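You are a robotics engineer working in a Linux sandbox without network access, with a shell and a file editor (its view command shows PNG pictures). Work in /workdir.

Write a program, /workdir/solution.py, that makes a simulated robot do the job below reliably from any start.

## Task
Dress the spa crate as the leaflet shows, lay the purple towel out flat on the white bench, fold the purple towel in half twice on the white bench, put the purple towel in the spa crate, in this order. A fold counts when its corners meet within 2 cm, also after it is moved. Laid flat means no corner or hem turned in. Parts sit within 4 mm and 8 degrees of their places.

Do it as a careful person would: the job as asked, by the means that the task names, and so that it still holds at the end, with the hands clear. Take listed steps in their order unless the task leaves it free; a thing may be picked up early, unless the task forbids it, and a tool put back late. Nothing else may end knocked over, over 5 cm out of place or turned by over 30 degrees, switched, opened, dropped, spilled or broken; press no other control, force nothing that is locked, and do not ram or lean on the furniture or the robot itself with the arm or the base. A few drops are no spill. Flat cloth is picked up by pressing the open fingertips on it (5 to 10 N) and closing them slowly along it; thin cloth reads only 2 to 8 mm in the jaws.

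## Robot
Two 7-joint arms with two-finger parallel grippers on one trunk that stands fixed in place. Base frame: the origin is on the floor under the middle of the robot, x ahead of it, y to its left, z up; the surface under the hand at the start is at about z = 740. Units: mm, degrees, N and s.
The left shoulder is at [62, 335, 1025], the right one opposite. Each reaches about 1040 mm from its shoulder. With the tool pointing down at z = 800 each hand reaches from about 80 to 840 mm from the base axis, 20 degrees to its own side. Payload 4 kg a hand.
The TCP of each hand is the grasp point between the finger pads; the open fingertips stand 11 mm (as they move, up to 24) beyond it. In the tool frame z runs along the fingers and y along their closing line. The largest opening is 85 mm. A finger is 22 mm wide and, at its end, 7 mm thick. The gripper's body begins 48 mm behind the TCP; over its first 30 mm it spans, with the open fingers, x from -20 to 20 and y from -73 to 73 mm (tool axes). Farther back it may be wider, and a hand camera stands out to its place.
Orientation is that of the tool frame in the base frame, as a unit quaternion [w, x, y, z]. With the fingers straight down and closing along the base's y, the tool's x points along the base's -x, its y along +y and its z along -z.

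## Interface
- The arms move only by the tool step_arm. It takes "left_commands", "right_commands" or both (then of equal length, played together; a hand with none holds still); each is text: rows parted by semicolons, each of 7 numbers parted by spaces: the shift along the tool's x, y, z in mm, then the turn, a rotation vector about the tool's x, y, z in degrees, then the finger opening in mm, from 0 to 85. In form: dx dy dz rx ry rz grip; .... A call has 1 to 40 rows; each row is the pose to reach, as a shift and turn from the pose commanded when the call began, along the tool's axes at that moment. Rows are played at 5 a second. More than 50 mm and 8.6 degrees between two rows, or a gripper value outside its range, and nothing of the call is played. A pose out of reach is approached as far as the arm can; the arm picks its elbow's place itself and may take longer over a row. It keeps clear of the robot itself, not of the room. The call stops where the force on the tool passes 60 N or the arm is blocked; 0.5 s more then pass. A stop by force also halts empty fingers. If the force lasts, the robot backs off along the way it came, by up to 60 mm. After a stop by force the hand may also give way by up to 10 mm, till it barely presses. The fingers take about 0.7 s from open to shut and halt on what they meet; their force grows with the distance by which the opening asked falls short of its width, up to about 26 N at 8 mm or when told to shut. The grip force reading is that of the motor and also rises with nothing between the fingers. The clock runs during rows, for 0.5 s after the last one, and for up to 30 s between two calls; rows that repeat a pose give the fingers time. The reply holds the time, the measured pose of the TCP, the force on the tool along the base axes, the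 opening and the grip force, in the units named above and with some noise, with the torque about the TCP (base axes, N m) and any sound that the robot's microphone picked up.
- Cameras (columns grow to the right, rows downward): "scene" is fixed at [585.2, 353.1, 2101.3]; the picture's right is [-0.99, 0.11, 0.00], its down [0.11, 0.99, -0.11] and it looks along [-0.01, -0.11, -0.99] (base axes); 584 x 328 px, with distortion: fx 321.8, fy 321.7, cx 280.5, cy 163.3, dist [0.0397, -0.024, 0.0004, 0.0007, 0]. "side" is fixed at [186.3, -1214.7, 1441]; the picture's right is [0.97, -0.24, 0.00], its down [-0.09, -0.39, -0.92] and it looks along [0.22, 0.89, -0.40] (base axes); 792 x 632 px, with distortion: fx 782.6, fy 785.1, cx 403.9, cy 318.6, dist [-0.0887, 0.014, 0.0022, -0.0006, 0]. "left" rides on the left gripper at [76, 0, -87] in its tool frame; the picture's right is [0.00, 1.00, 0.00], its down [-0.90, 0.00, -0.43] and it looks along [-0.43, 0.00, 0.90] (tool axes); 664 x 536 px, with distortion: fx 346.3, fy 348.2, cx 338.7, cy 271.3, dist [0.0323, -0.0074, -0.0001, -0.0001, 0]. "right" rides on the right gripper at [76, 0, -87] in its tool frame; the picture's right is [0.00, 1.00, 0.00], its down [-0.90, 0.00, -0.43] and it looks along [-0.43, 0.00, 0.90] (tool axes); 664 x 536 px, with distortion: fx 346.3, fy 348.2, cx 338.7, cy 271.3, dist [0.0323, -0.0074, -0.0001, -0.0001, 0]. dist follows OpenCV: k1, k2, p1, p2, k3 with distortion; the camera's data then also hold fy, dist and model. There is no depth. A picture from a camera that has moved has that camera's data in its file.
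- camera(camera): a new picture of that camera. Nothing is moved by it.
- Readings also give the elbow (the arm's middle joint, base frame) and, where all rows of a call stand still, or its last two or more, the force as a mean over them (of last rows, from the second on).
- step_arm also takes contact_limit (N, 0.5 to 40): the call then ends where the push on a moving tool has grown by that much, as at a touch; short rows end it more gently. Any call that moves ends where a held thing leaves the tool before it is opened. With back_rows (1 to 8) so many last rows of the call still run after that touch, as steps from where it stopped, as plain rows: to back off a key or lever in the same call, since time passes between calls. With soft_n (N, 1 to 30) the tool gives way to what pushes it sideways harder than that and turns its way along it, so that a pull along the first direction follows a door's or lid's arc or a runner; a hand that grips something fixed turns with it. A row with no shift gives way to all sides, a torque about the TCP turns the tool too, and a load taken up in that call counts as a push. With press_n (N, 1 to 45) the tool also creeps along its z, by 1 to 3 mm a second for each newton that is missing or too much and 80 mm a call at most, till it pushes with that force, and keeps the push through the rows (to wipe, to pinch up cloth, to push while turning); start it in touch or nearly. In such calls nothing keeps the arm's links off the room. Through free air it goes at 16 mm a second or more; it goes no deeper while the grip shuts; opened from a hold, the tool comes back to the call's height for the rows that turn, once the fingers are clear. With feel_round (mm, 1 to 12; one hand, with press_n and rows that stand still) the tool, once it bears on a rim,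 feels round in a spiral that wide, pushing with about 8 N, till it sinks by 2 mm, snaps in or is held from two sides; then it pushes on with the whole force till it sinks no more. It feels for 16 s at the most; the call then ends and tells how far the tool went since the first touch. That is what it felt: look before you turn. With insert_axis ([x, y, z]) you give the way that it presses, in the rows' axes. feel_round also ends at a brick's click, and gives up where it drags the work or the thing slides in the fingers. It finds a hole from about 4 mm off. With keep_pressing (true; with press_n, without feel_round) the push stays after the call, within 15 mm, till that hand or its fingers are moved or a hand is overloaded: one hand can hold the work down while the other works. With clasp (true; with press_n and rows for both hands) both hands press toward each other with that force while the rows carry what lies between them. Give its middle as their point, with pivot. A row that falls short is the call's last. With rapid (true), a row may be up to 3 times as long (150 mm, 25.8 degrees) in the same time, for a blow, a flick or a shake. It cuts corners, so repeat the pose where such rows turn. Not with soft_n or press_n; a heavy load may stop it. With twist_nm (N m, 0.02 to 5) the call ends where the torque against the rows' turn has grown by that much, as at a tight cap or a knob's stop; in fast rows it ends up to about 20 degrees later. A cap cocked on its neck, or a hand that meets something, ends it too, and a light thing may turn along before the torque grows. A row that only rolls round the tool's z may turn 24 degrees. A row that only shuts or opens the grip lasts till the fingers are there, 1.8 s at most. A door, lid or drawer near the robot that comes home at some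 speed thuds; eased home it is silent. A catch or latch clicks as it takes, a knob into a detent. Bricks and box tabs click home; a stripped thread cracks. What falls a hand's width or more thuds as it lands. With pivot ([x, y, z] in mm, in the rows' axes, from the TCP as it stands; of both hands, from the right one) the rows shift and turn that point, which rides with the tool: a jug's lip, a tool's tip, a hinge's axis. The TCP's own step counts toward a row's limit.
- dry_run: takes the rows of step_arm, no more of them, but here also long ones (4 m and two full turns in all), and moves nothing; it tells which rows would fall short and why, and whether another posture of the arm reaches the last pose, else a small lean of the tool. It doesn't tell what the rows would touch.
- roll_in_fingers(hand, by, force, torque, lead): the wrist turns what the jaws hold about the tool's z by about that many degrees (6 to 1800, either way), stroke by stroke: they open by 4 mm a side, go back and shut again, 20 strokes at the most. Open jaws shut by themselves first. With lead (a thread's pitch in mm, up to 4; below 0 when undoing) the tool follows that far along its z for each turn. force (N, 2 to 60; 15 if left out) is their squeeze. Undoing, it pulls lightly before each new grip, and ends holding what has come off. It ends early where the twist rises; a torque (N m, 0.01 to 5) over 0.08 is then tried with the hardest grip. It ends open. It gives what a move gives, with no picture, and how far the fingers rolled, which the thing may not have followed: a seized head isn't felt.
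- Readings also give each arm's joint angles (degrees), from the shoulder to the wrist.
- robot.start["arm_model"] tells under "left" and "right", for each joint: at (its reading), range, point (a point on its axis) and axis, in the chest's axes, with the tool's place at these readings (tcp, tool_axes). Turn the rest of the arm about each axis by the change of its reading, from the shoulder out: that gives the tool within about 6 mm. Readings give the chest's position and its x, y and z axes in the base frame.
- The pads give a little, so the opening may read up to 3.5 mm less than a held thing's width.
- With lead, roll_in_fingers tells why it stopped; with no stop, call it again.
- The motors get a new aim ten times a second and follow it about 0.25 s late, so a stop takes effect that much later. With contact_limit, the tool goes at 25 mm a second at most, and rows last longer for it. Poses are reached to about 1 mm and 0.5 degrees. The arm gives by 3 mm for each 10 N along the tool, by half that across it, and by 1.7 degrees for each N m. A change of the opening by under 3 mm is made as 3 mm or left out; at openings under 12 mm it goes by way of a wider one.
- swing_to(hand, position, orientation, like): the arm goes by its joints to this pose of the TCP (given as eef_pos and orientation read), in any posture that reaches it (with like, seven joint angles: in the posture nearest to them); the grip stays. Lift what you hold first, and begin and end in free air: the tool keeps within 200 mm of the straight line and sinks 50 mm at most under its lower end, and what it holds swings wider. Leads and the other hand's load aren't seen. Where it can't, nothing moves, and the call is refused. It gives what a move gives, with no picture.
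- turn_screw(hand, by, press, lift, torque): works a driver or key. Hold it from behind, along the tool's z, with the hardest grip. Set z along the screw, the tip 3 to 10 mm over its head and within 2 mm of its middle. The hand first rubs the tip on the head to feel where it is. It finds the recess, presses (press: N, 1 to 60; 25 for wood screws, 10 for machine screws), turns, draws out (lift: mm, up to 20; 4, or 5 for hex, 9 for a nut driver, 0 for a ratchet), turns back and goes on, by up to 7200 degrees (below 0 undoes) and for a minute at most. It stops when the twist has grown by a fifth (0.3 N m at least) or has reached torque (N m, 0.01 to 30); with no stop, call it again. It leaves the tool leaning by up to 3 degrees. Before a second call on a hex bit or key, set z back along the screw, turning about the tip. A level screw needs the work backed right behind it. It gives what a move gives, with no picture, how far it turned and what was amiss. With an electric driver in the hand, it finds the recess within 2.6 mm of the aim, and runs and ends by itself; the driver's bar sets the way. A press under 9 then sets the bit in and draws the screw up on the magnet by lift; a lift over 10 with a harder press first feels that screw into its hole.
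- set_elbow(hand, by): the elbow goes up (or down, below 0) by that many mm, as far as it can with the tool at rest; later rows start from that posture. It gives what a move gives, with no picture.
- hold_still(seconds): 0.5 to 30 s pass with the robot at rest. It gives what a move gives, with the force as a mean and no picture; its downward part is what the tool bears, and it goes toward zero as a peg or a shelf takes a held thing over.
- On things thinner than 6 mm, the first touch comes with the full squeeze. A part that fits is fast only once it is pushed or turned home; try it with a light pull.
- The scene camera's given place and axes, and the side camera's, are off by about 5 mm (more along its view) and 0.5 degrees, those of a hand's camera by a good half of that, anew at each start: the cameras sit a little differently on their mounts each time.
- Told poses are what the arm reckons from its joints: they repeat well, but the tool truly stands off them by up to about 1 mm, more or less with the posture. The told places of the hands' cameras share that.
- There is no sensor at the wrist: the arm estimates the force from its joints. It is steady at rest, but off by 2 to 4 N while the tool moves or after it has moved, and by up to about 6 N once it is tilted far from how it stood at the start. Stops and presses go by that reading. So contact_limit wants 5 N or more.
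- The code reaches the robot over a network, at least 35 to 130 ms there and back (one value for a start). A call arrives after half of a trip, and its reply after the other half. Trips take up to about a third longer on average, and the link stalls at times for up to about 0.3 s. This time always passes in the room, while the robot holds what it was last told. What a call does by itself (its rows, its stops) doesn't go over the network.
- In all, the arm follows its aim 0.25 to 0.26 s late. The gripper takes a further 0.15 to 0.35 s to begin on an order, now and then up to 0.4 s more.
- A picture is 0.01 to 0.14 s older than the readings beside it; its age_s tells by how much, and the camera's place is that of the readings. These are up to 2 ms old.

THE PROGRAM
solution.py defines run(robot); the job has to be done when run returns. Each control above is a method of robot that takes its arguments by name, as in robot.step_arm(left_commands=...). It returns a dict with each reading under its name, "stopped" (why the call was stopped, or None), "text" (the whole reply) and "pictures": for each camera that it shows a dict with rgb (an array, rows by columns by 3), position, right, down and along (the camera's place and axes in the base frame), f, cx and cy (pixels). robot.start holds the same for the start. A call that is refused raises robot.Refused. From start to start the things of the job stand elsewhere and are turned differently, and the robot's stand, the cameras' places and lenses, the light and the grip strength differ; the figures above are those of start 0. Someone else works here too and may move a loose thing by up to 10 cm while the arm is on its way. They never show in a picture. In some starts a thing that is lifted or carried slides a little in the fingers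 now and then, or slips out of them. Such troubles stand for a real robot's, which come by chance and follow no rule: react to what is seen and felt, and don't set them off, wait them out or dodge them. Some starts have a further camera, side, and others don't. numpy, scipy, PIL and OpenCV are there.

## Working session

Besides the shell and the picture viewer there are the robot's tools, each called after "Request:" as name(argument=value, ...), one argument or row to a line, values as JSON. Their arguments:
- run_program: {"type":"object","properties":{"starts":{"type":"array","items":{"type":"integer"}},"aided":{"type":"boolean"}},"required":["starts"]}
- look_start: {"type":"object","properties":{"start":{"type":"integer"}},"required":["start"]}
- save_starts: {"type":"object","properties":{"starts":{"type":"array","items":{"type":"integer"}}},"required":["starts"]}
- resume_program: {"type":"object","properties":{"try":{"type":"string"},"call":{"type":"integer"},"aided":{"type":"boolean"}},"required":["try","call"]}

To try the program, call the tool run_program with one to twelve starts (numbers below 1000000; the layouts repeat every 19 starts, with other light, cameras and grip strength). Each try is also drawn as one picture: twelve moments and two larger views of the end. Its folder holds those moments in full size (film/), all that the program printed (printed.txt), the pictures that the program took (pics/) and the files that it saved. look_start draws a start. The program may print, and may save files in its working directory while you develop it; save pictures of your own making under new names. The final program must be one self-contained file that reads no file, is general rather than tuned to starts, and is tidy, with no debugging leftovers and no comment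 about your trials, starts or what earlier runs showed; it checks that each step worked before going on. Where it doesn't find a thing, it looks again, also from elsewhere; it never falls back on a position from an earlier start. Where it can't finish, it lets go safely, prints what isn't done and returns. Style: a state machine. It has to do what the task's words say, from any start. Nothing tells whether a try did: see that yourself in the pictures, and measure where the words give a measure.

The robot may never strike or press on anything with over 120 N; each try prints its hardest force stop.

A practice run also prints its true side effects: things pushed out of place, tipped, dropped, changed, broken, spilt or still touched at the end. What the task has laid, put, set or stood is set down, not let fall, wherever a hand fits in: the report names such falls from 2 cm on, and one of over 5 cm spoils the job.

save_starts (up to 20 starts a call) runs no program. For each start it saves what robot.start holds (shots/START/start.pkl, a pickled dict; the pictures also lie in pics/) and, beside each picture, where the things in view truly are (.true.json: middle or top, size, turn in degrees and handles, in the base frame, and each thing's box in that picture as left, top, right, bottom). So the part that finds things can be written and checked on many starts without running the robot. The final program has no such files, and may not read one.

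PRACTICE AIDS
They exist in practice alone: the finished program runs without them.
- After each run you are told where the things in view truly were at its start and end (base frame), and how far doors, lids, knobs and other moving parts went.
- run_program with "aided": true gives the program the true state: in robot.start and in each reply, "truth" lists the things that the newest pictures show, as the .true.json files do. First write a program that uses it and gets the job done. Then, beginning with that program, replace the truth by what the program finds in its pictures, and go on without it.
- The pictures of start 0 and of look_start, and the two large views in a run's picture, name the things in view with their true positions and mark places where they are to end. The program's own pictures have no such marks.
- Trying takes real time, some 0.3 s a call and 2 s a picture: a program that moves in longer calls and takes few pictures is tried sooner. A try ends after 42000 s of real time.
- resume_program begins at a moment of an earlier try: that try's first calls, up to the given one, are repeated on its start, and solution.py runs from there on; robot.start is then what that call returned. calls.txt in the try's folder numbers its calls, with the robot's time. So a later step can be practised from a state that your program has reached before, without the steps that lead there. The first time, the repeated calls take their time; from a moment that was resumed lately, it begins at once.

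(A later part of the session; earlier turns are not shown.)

```bash
cd /workdir; cat src/h_fold.py
```

```text
# ---------------------------------------------------------------- the job: the towel

HANG = np.array([520.0, 385.0, 1375.0])
CATCH = np.array([550.0, 400.0, 910.0])
CATCH_AXES = tool_axes(88, 72)
HEM_BULGE = np.array([4.0, 2.0])
NOOK = Pose(at(CRATE_HALF - WALL, 0))
FOLD_AIMS = {"left": ((-3, 0), (7, 9)), "right": ((0, -11), (8, 9))}
EMPTY = 1.2


class Lost(Exception):
    """The towel is not where it was seen, or not in the fingers."""


class TowelHands(Lookout):
    """Seeing, taking, carrying and laying down cloth."""

    def obstacles(self):
        return [*SURROUNDINGS, *self.scene.things()]

    def see_towel(self):
        """Looks from two sides, or more, until the whole outline shows."""
        views = []
        for _ in range(6):
            place = at(np.clip(self.towel_place[:2], (380, -50), (700, 600)), BENCH_Z)
            views = views[-2:] + [self.view("left", place, 520, 12, views[-2:], grip=85)]
            outline = Outline(views)
            if outline.area and outline.whole and len(views) > 1:
                self.outline, self.towel_place = outline, outline.middle
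                return outline
            if not outline.area:
                self.park(*HANDS)
                outline, views = Outline([self.rig.look("scene")]), []
            self.towel_place = 0.6 * outline.middle + 0.4 * outline.unseen if outline.area else at((450, 500), BENCH_Z)
        raise GiveUp("the towel doesn't show")

    def pinch(self, pinches, least=1.5, lift=28, squeeze=0):
        """Presses the open fingers on the cloth and sweeps the outer finger up to the inner one."""
        rig, rows = self.rig, {}
        for hand, pinch in pinches.items():
            there = rig.travel({hand: pinch.tool(pinch.opening).moved(80 * UP)}, CLEAR_Z + 35, self.scene.solids(), pinch.opening)
            if not there or self.outline.mismatch(rig.look(hand), pinch.spot) > 0.2:
                raise Lost
            rows[hand] = [(pinch.tool(pinch.opening).moved(z * UP), pinch.opening) for z in (55, 37, 23, 13, 6, 1, -1, -1)]
        rig.play(rows)
        for hand, pinch in pinches.items():
            start, shut = rig.pose(hand) @ pinch.tool(pinch.opening).inv(), 4 + 0.6 * pinch.rest
            widths = np.linspace(pinch.opening, shut + 8, int(pinch.opening - shut - 8) // 6 + 1)[1:]
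            steps = [(width, width) for width in widths] + [(shut + more, squeeze) for more in (4, 1, 0, 0)]
            rows[hand] = [(start @ pinch.tool(width), grip) for width, grip in steps]
        rig.play(rows)
        self.check_hold(*pinches, least=least)
        if lift:
            rig.together({hand: [rig.pose(hand).moved(lift * UP)] for hand in pinches}, 14)

    def check_hold(self, *hands, least=EMPTY):
        if min(map(self.rig.opening, hands)) < least:
            raise Lost

    def carry(self, paths, step=25.0):
        """Carries cloth along {hand: [(point, the camera's side, swing), ...]}."""
        rig, poses = self.rig, {hand: [] for hand in paths}
        for hand, path in paths.items():
            pose = rig.pose(hand)
            for point, side, swing in path:
                pose = carry_pose(rig.arms[hand], self.obstacles(), point, side, swing, 45 * (point[2] < BENCH_Z + 35), pose)[0]
                poses[hand].append(pose)
        for _ in range(3):
            stopped = rig.together(poses, step)
            self.check_hold(*paths)
            if not stopped:
                return
            if "left the tool" not in stopped:
                break
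            first = np.argmin(sum(norm(Pose.stack(poses[hand]).p - rig.pose(hand).p) for hand in poses))
            poses = {hand: poses[hand][first:] for hand in poses}
        raise Lost

    def held_point(self, hand):
        return self.rig.pose(hand).apply(tip_reach(0) * UP)

    def release(self, ways, opening, tip=0.0):
        """One finger stays put on the cloth while the other opens along the hand's way and lets the edge down; then both rise."""
        rig, rows = self.rig, {}
        for hand, way in ways.items():
            here, now = rig.pose(hand), rig.opening(hand)
            rear, wide = -np.sign(here.R[:, 1] @ way), max(opening, now + 20)
            pin, widths = here.apply((0, rear * now / 2, tip_reach(now))), np.arange(max(13, now + 4), wide + 5, 5).clip(0, 85)
            rows[hand] = []
            for width in [widths[0], *widths, widths[-1], widths[-1]]:
                axes = from_rotvec(np.cross(way, UP) * tip * (width - now) / (wide - now)) @ here.R
                rows[hand].append((Pose(pin - axes @ (0, rear * width / 2, tip_reach(width)), axes), width))
        rig.play(rows)
        rig.play({hand: [(track[-1][0].moved(z * UP), track[-1][1]) for z in (4, 10, 20, 35, 55, 80, 110)] for hand, track in rows.items()})

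    def drop_hold(self, hand):
        self.release({hand: unit(at(self.rig.pose(hand).R[:, 1], 0))}, self.rig.opening(hand) + 30, 12)

    def lay(self, frame, span, depth, flanks):
        """Trails the cloth that hangs between the hands out on the bench, and lets go."""
        trail = frame.R[:, 0]

        def paths(stations, swing):
            return {hand: [(frame.apply((back, side * span / 2, height)), frame.yaw + flanks[hand], swing * trail)
                           for back, height in stations] for hand, side in zip(HANDS, (1, -1))}

        stations = lay_path(depth)
        self.carry(paths(stations[:1] + (0, 25), 10), 35)
        self.rig.raise_elbows("left")
        self.rig.note(self.rig.robot.hold_still(seconds=1.0))
        self.carry(paths(stations, 10))
        self.release({hand: -trail for hand in HANDS}, BITE + 13, 12)
        self.towel_place = frame.apply((depth / 2, 0, 0))

    def lay_down(self):
        """Lays down what the hands still hold of the towel, and lifts them clear."""
        rig = self.rig
        shut = [hand for hand in HANDS if rig.grip[hand] == 0]
        holding = [hand for hand in shut if rig.opening(hand) >= EMPTY]
        high = any(self.held_point(hand)[2] > BENCH_Z + 40 for hand in holding)
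        for hand in HANDS:
            if hand in shut and not (high and hand == holding[0]):
                self.drop_hold(hand)
            if high and hand != holding[0]:
                self.park(hand)
        if high:
            hand = holding[0]
            point, side = self.held_point(hand), bearing(rig.pose(hand).R[:, 1]) + 90
            for point in (at(point, max(point[2], 1000)), at((520, 470), 1000), at((330, 440), BENCH_Z + 15)):
                rig.move(hand, carry_pose(rig.arms[hand], self.obstacles(), point, side)[0], step=30)
            self.drop_hold(hand)
            self.towel_place = at((450, 460), BENCH_Z)


class Folder(TowelHands):
    """The states that spread the towel, fold it and put it in the crate."""

    folds, laid_areas, meetings, stowed = 0, None, (), False

    def let_down(self):
        self.lay_down()
        return self.study

    def study(self):
        """Chooses the next step from the towel's outline."""
        self.count("handling the towel", 70)
        outline = self.see_towel()
        if self.scene.crate_holds(outline.middle):
            return self.check_stowed
        if self.folds and outline.is_folded(self.folds) and not self.meetings:
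            return self.fold_across if self.folds == 1 else self.stow
        self.folds = 0
        if outline.is_flat():
            return self.fold_lengthwise
        self.pair, doubt = outline.long_edge()
        stuck = len(self.laid_areas or ()) > 1 and outline.area < min(self.laid_areas[-2] + 4000, 0.9 * LONG * SHORT)
        return self.spread if doubt < 3 and outline.area > 0.42 * LONG * SHORT and not stuck else self.hang

    def hang(self):
        """Takes the tip that stands out the most; of a towel that may be doubled, the top layer alone."""
        rig, outline, options = self.rig, self.outline, []
        for tip in outline.tips:
            pinch = plan_pinch(rig.arms["left"], self.obstacles(), tip.place + 44 * tip.inward, -tip.inward, 52, turns=(0, 25, -25))
            spot = tuple(np.round(tip.place[:2] / 40))
            options.append((pinch.merit + norm(tip.place - outline.middle) - 0.5 * max(tip.angle - 95, 0) - 40 * self.tries[spot], spot, pinch))
        _, spot, pinch = max(options, key=lambda option: option[0])
        self.tries[spot] += 1
        layers = int(LONG * SHORT / outline.area + 0.5) if self.laid_areas is not None else 1
        for height in (20, 14, 8, 0)[-layers:]:
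            self.pinch({"left": replace(pinch, spot=pinch.spot + height * UP)}, least=0)
            if rig.opening("left") > 2:
                rig.shift("left", 45 * UP, step=20)
                return self.hold_up
        raise Lost

    def hold_up(self):
        self.check_hold("left")
        self.rig.travel({"left": finger_pose(HANG, tool_axes(10, 35))}, 0, self.scene.solids(), step=35)
        self.check_hold("left")
        return self.catch

    def catch(self):
        """The lowest point of the hanging towel is a corner: the right hand takes it."""
        rig, solids, low, offsets = self.rig, self.scene.solids(), CATCH + 20 * UP, [105, -70]
        ahead, beside = unit(at(CATCH_AXES[:, 2], 0)), CATCH_AXES[:, 1]
        for _ in range(4):
            views, held = [], self.held_point("left")
            for offset in offsets:
                rig.travel({"right": Pose(low - 185 * ahead + offset * beside + 85 * UP, CATCH_AXES)}, 0, solids, 85)
                views.append(rig.look("right"))
            self.check_hold("left")
            seen, offsets = lowest_point(views, held), offsets[::-1]
            if seen is None:
                low = at(held, 930 + 90 * (low[2] < 980))
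                continue
            low, tool = seen, Pose(seen + 28 * UP, CATCH_AXES).backed(-6)
            path = [tool.backed(110).moved(-20 * UP), tool.backed(20).moved(-15 * UP), tool]
            top = at(held + CATCH - low, min(held[2] + CATCH[2] - low[2], HANG[2]))
            if comfort(rig.arms["right"], Pose.stack(path), 85, solids).min() < -10 and norm(top - held) > 25:
                self.carry({"left": [(top, 10, 0 * UP)]}, 10)
                low = low + top - held
            else:
                rig.move("right", *path, step=20, rest=1)
                rig.set_grip("right", 16, rows=6)
                rig.set_grip("right", 0)
                if rig.opening("right") > 1.5:
                    return self.lay_out
                rig.set_grip("right", 85)
                rig.move("right", path[0], step=20)
            rig.note(rig.robot.hold_still(seconds=4.0))
        raise Lost

    def lay_out(self):
        """Lays the towel down between the two points that the hands have taken."""
        rig = self.rig
        span, depth = norm(self.held_point("left") - self.held_point("right")) - 5, LONG * SHORT / DIAGONAL
        frame = plan_lay(rig.arms, self.scene, np.array([(-25, -span / 2 - 20), (depth, -100), (depth, 100), (-25, span / 2 + 20)]))
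        self.lay(frame, span, depth, {"left": 0, "right": 90})
        self.laid_areas, self.tries["taking a hem"] = (), 0
        return self.study

    def spread(self):
        """Takes the two ends of a long hem and lays the towel out from it."""
        rig, tips = self.rig, sorted(self.pair, key=lambda tip: -tip.place @ heading(80))
        along, depth = unit(tips[0].place - tips[1].place), SHORT - BITE
        inward = np.cross(UP, along) * np.sign(np.cross(UP, along) @ (self.outline.middle - tips[0].place))
        insets = [np.clip(40 / np.tan(np.radians(min(tip.angle, 89))), 22, 45) for tip in tips]
        span = min(norm(tips[0].place - tips[1].place) + 14, LONG) - sum(insets)
        frame = plan_lay(rig.arms, self.scene, np.array([(-BITE, -LONG / 2), (depth, -LONG / 2), (depth, LONG / 2), (-BITE, LONG / 2)]))
        pinches = {}
        for hand, tip, inset, side in zip(HANDS, tips, insets, (1, -1)):
            hem = tip.arm(-side * along)
            square = np.cross(UP, hem) * np.sign(np.cross(UP, hem) @ tip.inward)
            turned = turn(UP, frame.yaw + 90 - bearing(along)) @ -square
            later = [(frame.apply((back, side * span / 2, height)), turned) for back, height in lay_path(depth)[[0, -1]]]
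            pinches[hand] = plan_pinch(rig.arms[hand], self.obstacles(), tip.place + inset * hem + BITE * square, -square, BITE + 11,
                                       turns=(0, 20, -20), later=later)
        self.tries["taking a hem"] += 1
        if min(pinch.merit for pinch in pinches.values()) < -50 or self.tries["taking a hem"] > 2:
            return self.hang
        self.pinch(pinches)
        del self.tries["taking a hem"]
        flanks = {hand: 90 * np.round(wrap(pinches[hand].side - bearing(along) + 90) / 90) for hand in HANDS}
        if max(tip.flaw for tip in tips) > 1:
            high = int(tips[1].angle < tips[0].angle)
            low = frame.apply((170, (2 * high - 1) * 70, 110))
            points = {HANDS[1 - high]: low, HANDS[high]: low + (1 - 2 * high) * 150 * frame.R[:, 1] + 290 * UP}
            self.carry({hand: [(points[hand], frame.yaw + flanks[hand], 0 * UP)] for hand in HANDS}, 35)
        self.lay(frame, span, depth, flanks)
        self.laid_areas = (*(self.laid_areas or ()), self.outline.area)
        return self.study

    def fold_lengthwise(self):
        """Both hands take the near corners to the far ones.

        The upper half goes a little to the left, as the next fold shifts it back, and leaves the lowest corner just in sight."""
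        rig, (frame, _), tips = self.rig, self.outline.box, self.outline.corners()
        ahead, left = frame.R.T[:2]
        meetings, pinches, paths = {}, {}, {}
        for hand, side, near, far in zip(HANDS, (1, -1), tips[1::-1], tips[:1:-1]):
            meetings[hand] = Meeting(np.array([ahead, side * left]), far.place - HEM_BULGE[0] * ahead, *FOLD_AIMS[hand])
            spot = near.place + INSET * near.arm(-side * left) + BITE * near.arm(ahead)
            pinches[hand] = plan_pinch(rig.arms[hand], self.obstacles(), spot, -ahead, BITE + 11, later=[(spot + 205 * ahead, -ahead)])
        self.pinch(pinches)
        self.carry({hand: [(pinch.spot + way * ahead + height * UP, pinch.side, 0 * UP) for way, height in ((22, 40), (100, 90), (145, 74))]
                    for hand, pinch in pinches.items()}, 18)
        for hand, side, flap in zip(HANDS, (1, -1), (29, 43)):
            self.see_under(hand, meetings[hand], CLOTH_Z, 35)
            goal = meetings[hand].under + (7 - side * (INSET - 2)) * left - flap * ahead
            paths[hand] = [(goal - back * ahead + height * UP, pinches[hand].side, lean * ahead)
                           for back, height, lean in ((12, 38, 10), (0, 17, 16), (0, 6, 16))]
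        self.carry(paths, 18)
        self.release({hand: ahead for hand in HANDS}, 44)
        self.folds, self.meetings, self.towel_place = 1, [meetings["right"], meetings["left"]], frame.apply((SHORT / 4, 0, 0))
        return self.measure_fold

    def see_under(self, hand, meeting, z, within):
        """Sees where the lower corner lies while the upper one is held up; tells whether it showed."""
        seen = Outline([self.rig.look(hand)], z).square_corner(meeting.under, meeting.outs, within)
        meeting.under = meeting.under if seen is None else seen - HEM_BULGE @ meeting.outs
        return seen is not None

    def see_layers(self, meeting, floor=0):
        """Looks down on corners that meet and notes the top one; gives how far the others stand out from under it, or None."""
        top_z = BENCH_Z + floor + 11 * self.folds
        view = self.view("left", at(meeting.under, top_z), 250, 0)
        seen = layer_corners(view, meeting.under, meeting.outs, top_z, top_z - 6 * self.folds)
        if seen is None:
            return None
        self.outline, meeting.top = Outline([view], top_z - 3), seen[0]
        return meeting.outs @ (seen[1] - seen[0]) - 1.5

    def measure_fold(self):
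        """Measures how well the corners of the last fold meet."""
        if not self.meetings:
            return self.study
        meeting = self.meetings[0]
        proud = self.see_layers(meeting)
        if proud is None:
            return self.start_over
        off = meeting.outs @ (meeting.top - meeting.under)
        if self.folds == 2:
            if norm((proud.clip(0) + off.clip(0) * (1, 1.5)) / (19, 17)) > 1 + 0.03 * self.tries["folding the towel"]:
                return self.start_over
        else:
            off = np.where(proud > 3, -proud, np.maximum(off, -proud))
            meeting.under, meeting.miss = meeting.top - off @ meeting.outs, off - meeting.aim
            if norm(meeting.miss / meeting.leeway) > 1 + 0.1 * meeting.tries or norm(off) > 17:
                return self.lay_again if meeting.tries < 5 else self.start_over
        del self.meetings[0]
        return self.measure_fold

    def lay_again(self):
        """Pinches the upper half alone, by its corner, and lays that on the lower corner."""
        rig, meeting = self.rig, self.meetings[0]
        meeting.tries += 1
        meeting.flap = meeting.flap + 0.6 * meeting.relaid * meeting.miss.clip(-15, 15)
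        out, before = meeting.outs[0], meeting.under
        spot = meeting.top - np.array([BITE, INSET]) @ meeting.outs + meeting.height * UP
        pinch = plan_pinch(rig.arms["left"], self.obstacles(), spot, out, BITE + 11)
        self.pinch({"left": pinch}, least=0, lift=0)
        thin, single = rig.opening("left") < 1.5, rig.opening("left") < 5.8
        meeting.height += -1.5 if thin else 0 if single else 1.5
        meeting.relaid = not thin and (single or meeting.miss[0] + meeting.aim[0] < -7)
        if meeting.relaid:
            self.carry({"left": [(spot - back * out + height * UP, pinch.side, 0 * UP) for back, height in ((4, 20), (14, 38))]}, 14)
            self.see_under("left", meeting, BENCH_Z + 4, 20 + max(meeting.miss[0], 0))
            goal = meeting.top - (meeting.miss + meeting.flap) @ meeting.outs + meeting.under - before + 6 * UP
            self.carry({"left": [(goal - back * out + height * UP, pinch.side, lean * out)
                                 for back, height, lean in ((8, 28, 7), (0, 11, 12), (0, 0, 12))]}, 18)
        self.release({"left": out}, BITE + 9)
        return self.measure_fold

    def start_over(self):
        self.count("folding the towel", 10)
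        self.folds = 0
        self.see_towel()
        return self.hang

    def fold_across(self):
        """The left hand takes the strip's near end, draws the strip toward the crate as it lifts, and lays it on the far end."""
        arm, (ahead, left) = self.rig.arms["left"], self.outline.box[0].R.T[:2]
        far = self.outline.corner((1, 1))
        drag = np.clip(far[1] - 700, 0, 60)
        meeting = Meeting(np.array([left, ahead]), far - (110 + drag) * left)
        spot = self.outline.corner((1, -1)) - 55 * ahead + 52 * left
        pinch = plan_pinch(arm, self.obstacles(), spot, -left, 65, 7, later=[(spot + (200 - drag) * left + 25 * UP, -left)])
        self.pinch({"left": pinch}, least=5)
        self.carry({"left": [(spot + way * left + height * UP, pinch.side, 0 * UP)
                             for way, height in ((0, 175), (-drag, 175), (120 - drag, 150))]}, 20)
        if not self.see_under("left", meeting, CLOTH_Z + 6, 70):
            raise Lost
        meeting.under = meeting.under - 2 * left - ahead
        goal = meeting.under - 53 * ahead - 58 * left
        self.carry({"left": [(goal - back * left + height * UP, pinch.side, lean * left)
                             for back, height, lean in ((100, 125, 0), (20, 60, 8), (0, 29, 14), (0, 15, 14))]}, 15)
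        self.release({"left": left}, 65)
        self.folds, self.meetings, self.towel_place = 2, [meeting], goal - 60 * left
        return self.measure_fold

    def stow(self):
        """Takes the folded towel where its corners meet, and trails it into the crate with that end toward its nook."""
        rig, arm, (frame, size) = self.rig, self.rig.arms["left"], self.outline.box
        corner, hold = frame.inv().apply(self.outline.corner((1, 1))), Pose((-50, -64, 0), turn(UP, 90))
        start, depth = frame @ hold.moved(corner), corner[1] + hold.p[1] + size[1] / 2
        self.watch_crate("left")
        solids, place = self.obstacles(), NOOK @ Pose((-14, -13, FLOOR), turn(UP, -7)) @ hold
        goal = self.scene.crate @ place
        later = [(goal.apply(point), goal.R[:, 0]) for point in ((0, 0, 15), (-depth, 0, depth + 170))]
        pinch = plan_pinch(arm, solids, start.p, start.R[:, 0], 77, 18, later=later)
        self.pinch({"left": pinch}, least=0)
        if rig.opening("left") < 11.7 - 0.4 * self.tries["taking all layers"]:
            self.tries["taking all layers"] += 1
            rig.shift("left", -24 * UP, step=12)
            self.release({"left": start.R[:, 0]}, 52, 14)
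            return self.start_over
        self.carry({"left": [(start.apply((70 - depth, 0, depth + more)), pinch.side, 0 * UP) for more in (0, 175)]}, 20)
        for _ in range(3):
            goal = self.scene.crate @ place
            side = pinch.side + wrap(goal.yaw - start.yaw)
            over = carry_pose(arm, solids, goal.apply((12 - depth, 0, depth + 170)), side)[0]
            self.towel_place = goal.p
            rig.travel({"left": over}, 0, solids, step=25)
            self.check_hold("left")
            view = rig.look("left")
            if not (self.crate_has_moved(view) and self.follow_crate(view)):
                break
        stations = (depth - 12, depth + 55, 0), (depth - 12, depth + 8, 0), (depth - 48, depth - 22, 0), (48, 60, 0), (6, 28, -8), (0, 13, -8)
        self.carry({"left": [(goal.apply((-back, 0, height)), side, lean * goal.R[:, 0]) for back, height, lean in stations]}, 15)
        self.release({"left": goal.R[:, 0]}, 52, 14)
        self.towel_place, self.stowed = self.scene.crate.p, True
        return self.square_up

    def see_nook(self):
        """Looks at the towel's corners in the crate's nook; gives that nook, their meeting and how far lower ones stand out."""
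        self.watch_crate("left")
        nook = self.scene.crate @ NOOK
        meeting = Meeting(nook.R.T[1::-1], nook.apply((-15, -15, 0)))
        return nook, meeting, self.see_layers(meeting, FLOOR)

    def square_up(self):
        """Presses on the towel and slides it into the nook, where the walls line its layers up."""
        nook, meeting, proud = self.see_nook()
        if proud is None:
            return self.check_stowed
        rig, way, out = self.rig, nook.apply((-2, -2, 0)) - meeting.top, meeting.outs.sum(0)
        spot = meeting.top - 80 * out + (FLOOR + 14) * UP
        options = [carry_pose(rig.arms["left"], self.obstacles(), spot + way, bearing(out) + side, opening=36) for side in (0, 180)]
        tool = max(options, key=lambda option: option[1] - 0.03 * angle_between(option[0].R[:, 0], rig.pose("left").R[:, 0]))[0]
        tool = finger_pose(spot, tool.R, 36)
        if self.go("left", tool.moved(70 * UP), grip=36):
            rig.move("left", tool.moved(20 * UP), step=20)
            rig.move("left", tool, tool.moved(way), step=4, rest=2)
            rig.move("left", *(tool.moved(way + z * UP) for z in (8, 25, 80)), step=25)
        return self.check_stowed

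    def check_stowed(self):
        """Sees that the towel lies within the crate's walls, still folded, with its corners together."""
        outline = self.see_towel()
        neat = outline.is_folded(2) and outline.box[1][0] < 161 + 4 * self.tries["putting the towel in the crate"]
        if self.stowed and self.folds == 2 and neat and self.scene.crate_holds(outline.rim, 15):
            nook, meeting, proud = self.see_nook()
            if proud is not None and norm(np.maximum(proud, meeting.outs @ (meeting.top - nook.p) + 4).clip(0)) < 16:
                return self.check_job
        self.outline, self.stowed = outline, False
        return self.fetch

    def fetch(self):
        """Takes the towel out of the crate again by its middle."""
        self.count("putting the towel in the crate", 4)
        outline, self.folds = self.outline, 0
        spot = at(outline.grid.xy.reshape(-1, 2)[outline.depth.argmax()], BENCH_Z + FLOOR + 8)
        pinch = plan_pinch(self.rig.arms["left"], self.obstacles(), spot, outline.box[0].R[:, 1], 50, turns=(0, 90, 180, -90))
        self.pinch({"left": pinch})
        self.carry({"left": [(spot + height * UP, pinch.side, 0 * UP) for height in (250, 350)]}, 20)
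        return self.let_down


# ---------------------------------------------------------------- the job as a whole

PATIENCE_SECONDS = 6500.0


class Job(Dresser, Folder):
    """Runs the states, one after the other, from the survey to the last check."""

    def turn_to_towel(self):
        if self.scene.towel:
            self.towel_place, self.scene.towel = self.scene.towel.pose.p, None
        return self.study

    def check_job(self):
        """Sees that the parts have stayed in their places while the towel was handled."""
        views = []
        for part in PARTS:
            if not self.confirm(part, "left", views):
                self.count("keeping the crate dressed", 2)
                return self.choose_part
        self.park(*HANDS)
        return None

    def let_all_go(self):
        """Sets down whatever the hands hold, and takes them away."""
        if self.loaded:
            self.put_back()
        else:
            self.lay_down()
        self.park(*HANDS)

    def undone(self):
        steps = ["placing the " + part.name for part in PARTS if part not in self.scene.seated]
        return steps + ["laying the towel flat and folding it", "the second fold"][self.folds:] + ["putting the towel in the crate"] * (not self.stowed)

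    def run(self):
        state, deadline = self.survey, time.monotonic() + PATIENCE_SECONDS
        while state:
            if time.monotonic() > deadline:
                raise GiveUp("the time is up")
            try:
                state = state()
            except Lost:
                state = self.let_down
```

```bash
cd /workdir; for d in runs/034_start*; do echo "== $d"; grep -E "VAR|FEEL|HELD" $d/log.txt | cut -c1-230; done | head -c 22000
```

```text
== runs/034_start400
VAR inset 50 squeeze 0 CRATE
  HELD lift 23,-38,-2 22,-47,19 20,-24,13 14,-29,43 r14.8 f18
  HELD hang 23,-38,5 15,-47,22 14,-24,18 -5,-29,45 r14.1 f17
  HELD over 24,-40,1 17,-47,14 10,-24,16 -7,-32,45 r13.3 f15
  HELD down 26,-40,1 20,-45,17 12,-24,15 -4,-33,45 r13.3 f15
== runs/034_start401
VAR inset 73 squeeze 0 bench
  HELD lift 23,-63,-17 39,-51,-4 40,-51,25 33,-56,34 r13.3 f34
  HELD hang 41,-60,-21 39,-46,18 31,-46,32 -1,-61,51 r9.9 f33
  HELD down 1,-72,-12 43,-44,11 38,-41,26 9,-58,54 r9.9 f33
  FEEL lean 0 h [13.9  9.9  9.6 11.7 11.3 10.3] F [6. 3. 1. 3. 3. 1.] lags +54,-14 +3,+5 -1,+3 +2,+3 moved -2,+1 -2,-4 +0,+7 +1,+7 z [ 3.  3.  5. 11.]
VAR inset 50 squeeze 15 CRATE
  HELD lift 2,-51,-12 14,-32,-9 17,-41,-3 29,-41,8 r17.1 f11
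  HELD hang 22,-45,12 21,-30,6 23,-35,15 31,-30,27 r17.1 f11
  HELD over 21,-49,-6 21,-33,-3 13,-42,7 15,-46,18 r15.7 f5
  HELD down 0,-50,-13 22,-32,-7 15,-42,9 17,-46,19 r15.7 f6
== runs/034_start402
VAR inset 50 squeeze 15 CRATE
  HELD lift 27,-44,-3 30,-38,-4 11,-39,39 13,-24,38 r16.3 f6
  HELD hang 25,-44,7 27,-38,9 -11,-38,38 -8,-25,39 r16.0 f5
  HELD over 24,-43,-5 30,-39,1 7,-41,36 8,-28,38 r16.3 f3
  HELD down 33,-35,-3 31,-33,10 6,-42,29 -2,-28,37 r16.3 f3
== runs/034_start403
VAR inset 73 squeeze 15 bench
  HELD lift 35,-64,-0 36,-59,4 38,-66,24 17,-67,31 r16.4 f5
  HELD hang 27,-68,11 29,-62,16 15,-68,39 -8,-69,31 r16.1 f4
  HELD down 33,-65,5 38,-56,9 31,-66,32 3,-64,42 r16.4 f5
  FEEL lean 0 h [13.4 12.5 11.6 11.6 10.4 11.2] F [4. 7. 7. 8. 7. 8.] lags -5,-3 -12,+4 -13,-1 -1,-1 moved -0,+1 -0,+2 +1,+2 +4,+4 z [ 3.  8. 14. 20.]
VAR inset 50 squeeze 0 bench
  HELD lift 15,-39,0 19,-34,-5 20,-44,6 19,-43,44 r11.5 f35
  HELD hang 18,-50,-8 21,-33,6 17,-44,18 -8,-43,49 r10.5 f31
  HELD down -0,-49,-11 21,-33,2 14,-46,14 -1,-42,50 r10.8 f31
  FEEL lean 0 h [16.4  9.3  8.  14.3 11.9  8.5] F [10.  6.  2.  8.  8.  3.] lags +45,-4 +8,+8 +0,-0 +0,+3 moved -6,+2 -10,+0 +9,-1 +4,+5 z [14.  3.  3.  9.]
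VAR inset 73 squeeze 0 CRATE
  HELD lift -3,-68,-8 19,-50,-8 41,-50,-2 42,-61,24 r11.2 f34
  HELD hang 10,-69,-7 22,-49,-0 35,-51,14 8,-69,51 r11.2 f32
  HELD over 13,-69,-6 24,-49,-1 36,-52,17 -13,-66,53 r10.8 f32
  HELD down 7,-66,-17 26,-46,-9 38,-51,17 -22,-61,56 r11.2 f33
== runs/034_start404
VAR inset 50 squeeze 0 bench
  HELD lift 34,-27,-1 38,-37,-2 32,-22,12 13,-31,54 r11.6 f42
  HELD hang 32,-24,13 37,-38,12 25,-23,21 -9,-31,55 r10.8 f39
  HELD down 34,-26,7 39,-39,7 27,-23,16 -1,-31,55 r10.4 f38
  FEEL lean 0 h [13.9 10.4  8.7 14.2 11.8 10. ] F [7. 7. 2. 7. 9. 7.] lags +6,+3 +6,-18 -7,-3 -1,-0 moved -2,-3 +3,+3 +4,-1 +5,+1 z [ 3.  3. 10. 17.]
VAR inset 73 squeeze 0 CRATE
  HELD lift 38,-49,-5 36,-65,-2 36,-43,1 22,-55,53 r12.8 f40
  HELD hang 44,-44,9 43,-61,14 40,-38,12 18,-38,67 r12.8 f39
  HELD over 32,-54,8 21,-78,2 21,-57,15 -9,-55,50 r10.8 f30
  HELD down 39,-47,8 25,-77,-1 24,-56,18 4,-54,50 r10.8 f30
== runs/034_start405
VAR inset 73 squeeze 0 bench
  HELD lift 33,-40,-31 34,-52,-2 40,-54,1 27,-72,27 r13.5 f40
  HELD hang 46,-40,-21 33,-52,15 34,-55,21 9,-73,39 r12.3 f36
  HELD down 43,-46,-13 36,-49,10 38,-53,16 21,-70,37 r12.3 f35
  FEEL lean 0 h [13.6 12.4 11.5 10.9  9.5 10.5] F [ 7.  9. 11.  9.  6.  7.] lags -11,+13 -8,+18 -11,+10 -1,-0 moved -0,+4 -0,+4 +1,+5 +2,+7 z [ 3.  9. 13. 17.]
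VAR inset 50 squeeze 15 bench
  HELD lift 14,-33,-6 19,-30,6 26,-32,10 15,-54,36 r17.1 f9
  HELD hang 25,-24,-5 7,-29,10 16,-32,19 -10,-53,41 r16.8 f7
  HELD down 25,-23,-9 9,-29,8 20,-32,18 0,-54,41 r16.8 f7
  FEEL lean 0 h [13.6 12.4 11.6 10.1  8.5 11. ] F [7. 8. 9. 8. 4. 4.] lags -10,+12 -3,+16 -14,+13 -2,+1 moved +3,-1 +3,-1 +1,+1 -0,+5 z [ 3.  8. 12. 15.]
VAR inset 73 squeeze 15 bench
  HELD lift 41,-37,-8 30,-34,2 38,-41,4 35,-62,13 r17.1 f8
  HELD hang 38,-37,15 25,-33,15 33,-40,22 22,-68,31 r16.8 f7
  HELD down 40,-39,4 26,-34,9 34,-40,15 30,-65,24 r16.8 f6
  FEEL lean 0 h [13.7 12.3 11.4  9.6  8.9 10.8] F [ 7.  9. 10.  8.  4.  3.] lags -12,+29 -7,+28 -12,+21 -2,+2 moved +2,-1 +4,+3 +3,+5 +1,+5 z [ 3.  8. 11.  6.]
VAR inset 50 squeeze 0 CRATE
  HELD lift 6,-17,-3 11,-23,1 21,-28,5 22,-55,27 r14.1 f37
  HELD hang 7,-17,-3 7,-24,8 15,-28,13 7,-55,35 r13.2 f34
  HELD over 5,-17,-4 4,-20,9 14,-27,13 1,-58,39 r12.9 f34
  HELD down 7,-17,-5 4,-20,9 13,-27,15 1,-58,37 r12.9 f32
== runs/034_start407
VAR inset 50 squeeze 15 CRATE
  HELD lift 8,-24,-0 8,-19,3 24,-41,3 29,-31,40 r16.7 f8
  HELD hang 9,-22,5 9,-17,9 25,-37,18 21,-18,52 r16.4 f8
  HELD over 16,-27,-4 7,-21,4 17,-43,19 6,-24,53 r14.8 f5
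  HELD down 16,-27,-8 7,-21,3 20,-43,19 10,-24,53 r14.8 f5
== runs/034_start408
VAR inset 73 squeeze 15 bench
  HELD lift 36,-65,-5 37,-64,0 35,-64,21 24,-72,24 r16.6 f5
  HELD hang 29,-69,7 29,-69,13 19,-68,29 4,-75,30 r16.3 f4
  HELD down 33,-68,-2 38,-62,8 29,-64,30 21,-70,31 r16.3 f4
  FEEL lean 0 h [12.2 12.1 11.3 10.8 10.4 10.6] F [5. 5. 5. 6. 4. 4.] lags +1,+1 -8,+1 -8,+4 +0,-1 moved +1,+1 +1,+2 +1,+1 +2,+3 z [ 3.  8. 15. 18.]
VAR inset 50 squeeze 0 bench
  HELD lift 22,-45,-7 27,-41,-2 32,-36,16 26,-48,25 r13.3 f21
  HELD hang 22,-46,-1 23,-43,13 18,-35,30 5,-48,39 r12.6 f18
  HELD down 26,-41,-4 27,-40,11 22,-36,29 10,-48,42 r12.6 f19
  FEEL lean 0 h [12.  11.9 10.7 10.8 10.6 10.4] F [5. 4. 4. 5. 4. 2.] lags +2,+5 -2,+2 -1,+4 -0,+1 moved +1,+0 +1,+1 -0,+1 -0,+3 z [ 3.  8. 14. 20.]
VAR inset 73 squeeze 0 bench
  HELD lift 35,-58,-4 39,-58,-0 41,-56,12 33,-70,24 r13.3 f21
  HELD hang 31,-61,6 31,-58,21 26,-57,32 1,-74,43 r12.6 f19
  HELD down 39,-44,7 34,-61,12 31,-56,28 15,-70,45 r12.6 f20
  FEEL lean 0 h [13.7 11.7 10.6 10.5  8.5 10.8] F [5. 6. 6. 5. 2. 2.] lags -4,+19 -0,+4 -4,+6 -1,+1 moved +2,+3 +3,-2 +2,+1 +1,+2 z [ 3.  7. 12. 16.]
VAR inset 50 squeeze 15 bench
  HELD lift 19,-41,-5 25,-39,5 31,-35,15 31,-48,32 r18.9 f13
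  HELD hang 19,-42,1 18,-40,14 18,-37,23 9,-49,44 r17.8 f9
  HELD down 21,-42,0 21,-39,12 23,-37,22 13,-50,44 r17.0 f8
  FEEL lean 0 h [12.8 11.9 10.8 11.   9.9 10.4] F [3. 3. 3. 4. 4. 2.] lags +4,+6 -5,+8 -3,+7 -1,+1 moved +0,+0 +1,-1 +1,+1 -0,+2 z [ 3.  7. 14. 18.]
VAR inset 73 squeeze 15 CRATE
  HELD lift 36,-56,-9 39,-49,-8 38,-55,5 30,-70,18 r17.0 f5
  HELD hang 45,-48,11 46,-41,9 44,-45,25 34,-59,35 r16.6 f5
  HELD over 30,-60,-4 32,-55,11 21,-63,23 -0,-72,31 r15.9 f2
  HELD down 51,-31,-2 37,-48,9 28,-61,20 20,-67,29 r16.3 f3
  FEEL lean 0 h [12.6 12.6 11.6  7.8 10.4 11.3] F [6. 6. 5. 3. 0. 1.] lags -20,+39 -2,+12 -1,+5 -2,+0 moved +1,-3 -1,-1 +4,-2 +1,+0 z [ 9.  5. 12. 15.]
== runs/034_start409
VAR inset 50 squeeze 0 bench
  HELD lift 20,-40,-2 18,-35,7 24,-43,21 10,-40,46 r12.8 f26
  HELD hang 19,-40,3 13,-35,12 12,-44,28 -13,-38,46 r12.8 f24
  HELD down 22,-38,2 16,-34,12 15,-42,27 -7,-37,48 r12.8 f24
  FEEL lean 0 h [13.4 12.2 11.1 11.4 10.7 10.7] F [5. 7. 7. 8. 4. 8.] lags -6,-1 -10,+6 -9,-0 +0,+0 moved +2,-1 +2,-1 +2,+0 +3,+2 z [ 3.  8. 14. 22.]
VAR inset 73 squeeze 0 bench
  HELD lift 37,-57,-4 34,-50,1 33,-61,11 24,-67,34 r12.8 f23
  HELD hang 35,-58,8 28,-51,18 22,-61,27 -20,-67,41 r12.5 f22
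  HELD down 37,-58,3 31,-50,13 28,-57,27 -0,-65,49 r12.5 f22
  FEEL lean 0 h [15.  12.4 10.4 10.2  8.3 11.9] F [10. 10. 10. 10.  4.  6.] lags +8,-3 +0,+4 -1,-1 +1,-0 moved -2,-0 +1,-2 +2,+1 +1,+7 z [ 5.  5. 11. 21.]
VAR inset 50 squeeze 15 bench
  HELD lift 15,-39,-2 15,-29,2 26,-38,12 18,-45,50 r18.5 f13
  HELD hang 13,-40,4 11,-29,10 16,-36,24 -11,-43,54 r18.0 f12
  HELD down 15,-39,2 13,-29,9 21,-36,23 -4,-42,56 r18.5 f10
  FEEL lean 0 h [15.4 11.3  9.4 11.7  8.8 10.5] F [10. 10.  6.  7.  5.  1.] lags +19,+0 +6,+15 +3,+5 +1,+1 moved +0,-3 +4,-3 +4,+0 +1,+3 z [ 6.  3.  7. 14.]
VAR inset 73 squeeze 15 bench
  HELD lift 22,-59,-3 28,-43,-2 36,-55,9 33,-64,26 r18.0 f11
  HELD hang 20,-60,8 25,-43,11 27,-54,24 12,-68,39 r17.5 f10
  HELD down 27,-56,10 28,-42,7 30,-54,19 21,-66,37 r17.5 f10
  FEEL lean 0 h [15.4 11.2  9.8  9.9  8.7 11. ] F [9. 9. 7. 4. 1. 1.] lags +16,+6 +0,+22 -2,+8 +1,+2 moved +0,-2 +1,-1 -0,+1 -3,+3 z [ 7.  3.  8. 15.]
VAR inset 50 squeeze 0 CRATE
  HELD lift 12,-38,-0 7,-24,-3 20,-38,4 23,-48,23 r16.8 f28
  HELD hang 8,-37,10 8,-23,-0 18,-36,13 10,-47,30 r16.5 f27
  HELD over 6,-34,6 7,-20,-5 20,-36,5 24,-45,20 r15.2 f25
  HELD down 4,-34,9 7,-21,-2 19,-35,12 20,-43,28 r15.2 f24
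  FEEL lean 10 h [15.9  9.1  8.6 10.6 11.2 10.2] F [10.  6.  1. -0. -0. -0.] lags +18,+18 +2,+27 -4,+13 -1,+3 moved +1,-1 +7,+1 +4,-1 +1,+0 z [4. 3. 3. 9.]
== runs/034_start411
VAR inset 73 squeeze 0 bench
  HELD lift 41,-48,-6 39,-51,5 42,-55,11 39,-60,23 r14.0 f23
  HELD hang 33,-57,7 28,-53,21 27,-58,27 21,-62,36 r13.3 f21
  HELD down 46,-38,12 29,-54,19 31,-56,25 27,-60,34 r13.3 f21
  FEEL lean 0 h [14.2 11.6 10.8 11.3  9.8 10.7] F [7. 9. 7. 8. 6. 7.] lags -11,+20 +4,+4 -3,+4 -3,+3 moved +1,+4 +1,+3 +2,+6 +1,+8 z [ 3.  8. 13. 18.]
VAR inset 50 squeeze 15 bench
  HELD lift 20,-26,-7 20,-40,8 25,-40,11 31,-44,33 r17.6 f7
  HELD hang 20,-29,-2 15,-40,15 18,-40,20 11,-45,42 r16.8 f5
  HELD down 22,-26,-1 20,-38,15 24,-38,20 17,-43,42 r17.2 f6
  FEEL lean 0 h [12.5 12.  10.3 11.3 10.1 10.7] F [6. 7. 6. 8. 4. 4.] lags +3,+10 +1,+8 -2,+3 -3,+2 moved +1,-0 +1,-0 +1,+1 +3,+2 z [ 3.  9. 14. 20.]
VAR inset 73 squeeze 15 bench
  HELD lift 36,-52,-6 36,-54,6 35,-61,11 35,-67,23 r16.8 f6
  HELD hang 37,-53,8 28,-56,19 22,-65,24 16,-69,35 r16.4 f4
  HELD down 43,-42,9 30,-56,10 29,-63,24 23,-67,37 r16.4 f5
  FEEL lean 0 h [13.8 11.9 10.8 10.7  8.8 11.3] F [ 7. 10.  7.  6.  2.  1.] lags -8,+20 +5,+9 +0,+5 -3,+3 moved +0,+2 +0,+0 -1,+2 -1,+4 z [ 3.  8. 12. 18.]
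VAR inset 50 squeeze 0 bench
  HELD lift 16,-29,-6 21,-35,10 23,-44,21 24,-47,40 r14.0 f24
  HELD hang 18,-29,-0 15,-35,16 13,-43,30 1,-46,48 r13.7 f22
  HELD down 19,-28,-3 17,-35,14 16,-44,28 7,-46,48 r13.7 f22
  FEEL lean 0 h [13.8 12.1 10.4 10.2  9.2 11.5] F [5. 9. 7. 5. 3. 3.] lags +4,+11 -3,+15 +0,+6 -2,+2 moved +7,-3 +4,-3 +3,-0 +2,+2 z [ 3.  8. 12. 17.]
VAR inset 73 squeeze 0 CRATE
  HELD lift 31,-45,-7 36,-41,7 33,-55,18 24,-70,36 r14.0 f21
  HELD hang 32,-45,9 30,-40,19 22,-55,30 -2,-71,44 r13.3 f20
  HELD over 33,-44,6 29,-42,14 16,-59,26 2,-72,41 r12.7 f19
  HELD down 37,-35,6 32,-36,13 24,-56,26 1,-74,42 r12.7 f19
  FEEL lean 0 h [13.4 11.8 11.   9.3 10.  11. ] F [ 6.  9. 10.  4.  3.  2.] lags -6,+23 -1,+19 +0,+9 -2,+0 moved +5,-3 +2,-0 +0,+2 -1,+2 z [ 3.  8. 10. 14.]
== runs/034_start415
VAR inset 50 squeeze 15 bench
  HELD lift 22,-45,-5 22,-37,0 25,-37,11 20,-37,28 r16.4 f6
  HELD hang 25,-45,-7 19,-39,0 16,-42,14 8,-43,26 r16.8 f4
  HELD down 17,-46,-7 19,-39,0 19,-39,17 15,-38,30 r17.2 f4
  FEEL lean 0 h [16.  12.2 10.9 14.1 12.  10.7] F [10.  9.  9. 13. 14. 13.] lags +22,-12 +11,-9 +6,-7 +4,+0 moved +2,+0 +8,-2 +7,-2 +6,+0 z [ 8.  3.  8. 14.]
VAR inset 73 squeeze 15 bench
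  HELD lift 26,-65,11 36,-55,3 37,-53,12 31,-55,25 r18.3 f11
  HELD hang 18,-70,4 28,-59,2 26,-60,13 18,-61,22 r18.1 f10
  HELD down 18,-70,-0 29,-59,-2 30,-59,11 22,-60,22 r18.1 f9
  FEEL lean 5 h [17.2 11.7  9.1 13.4 11.4  9.1] F [ 9.  9.  8. 10. 10.  8.] lags +18,-7 +10,-4 +4,-0 +4,-0 moved -3,-7 +10,-3 +11,+0 +10,-1 z [ 3.  3.  6. 12.]
VAR inset 50 squeeze 0 CRATE
  HELD lift 11,-45,-1 14,-39,-6 19,-38,0 24,-41,20 r16.0 f27
  HELD hang 11,-46,-5 17,-39,-8 18,-40,1 15,-45,20 r15.5 f26
  HELD over 24,-25,-30 24,-23,-22 22,-28,-15 20,-43,-2 r14.0 f22
  HELD down 2,-33,-14 15,-28,-15 19,-31,-11 21,-42,4 r14.0 f21
== runs/034_start416
VAR inset 73 squeeze 15 bench
  HELD lift 28,-53,-24 29,-49,-7 41,-63,4 8,-60,44 r19.2 f10
  HELD hang 32,-55,-14 26,-49,1 32,-64,14 -23,-62,36 r17.9 f8
  HELD down 35,-54,-11 28,-48,-1 37,-62,13 -17,-57,48 r18.5 f8
  FEEL lean 0 h [12.9 12.5 11.2 11.5 10.4 10.7] F [5. 8. 9. 9. 8. 9.] lags -28,+6 -19,+9 -14,-10 -2,+1 moved -1,+8 +1,+6 -1,+1 +1,+4 z [ 3.  9. 17. 21.]
VAR inset 50 squeeze 0 bench
  HELD lift 25,-22,-3 20,-31,8 29,-45,29 4,-38,40 r15.6 f18
  HELD hang 23,-20,9 15,-30,17 11,-46,39 -15,-38,37 r15.2 f17
  HELD down 24,-20,6 18,-30,16 16,-44,39 -10,-38,39 r15.2 f17
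  FEEL lean 0 h [12.7 13.3 12.5 10.8  9.8 11.3] F [ 6.  7. 11. 11. 10. 11.] lags -19,+6 -24,+8 -20,-5 -5,-1 moved +12,-10 +6,+1 +6,+1 +5,+2 z [ 3. 18. 27. 32.]
VAR inset 73 squeeze 0 CRATE
  HELD lift 43,-45,-12 31,-50,11 30,-68,38 -7,-61,48 r14.0 f17
  HELD hang 44,-45,2 23,-51,22 6,-71,43 -40,-55,33 r13.7 f16
  HELD over 40,-47,-11 23,-55,10 -16,-67,47 -31,-57,40 r13.3 f16
  HELD down 45,-42,-2 29,-48,20 -13,-68,50 -32,-58,42 r13.7 f16
```

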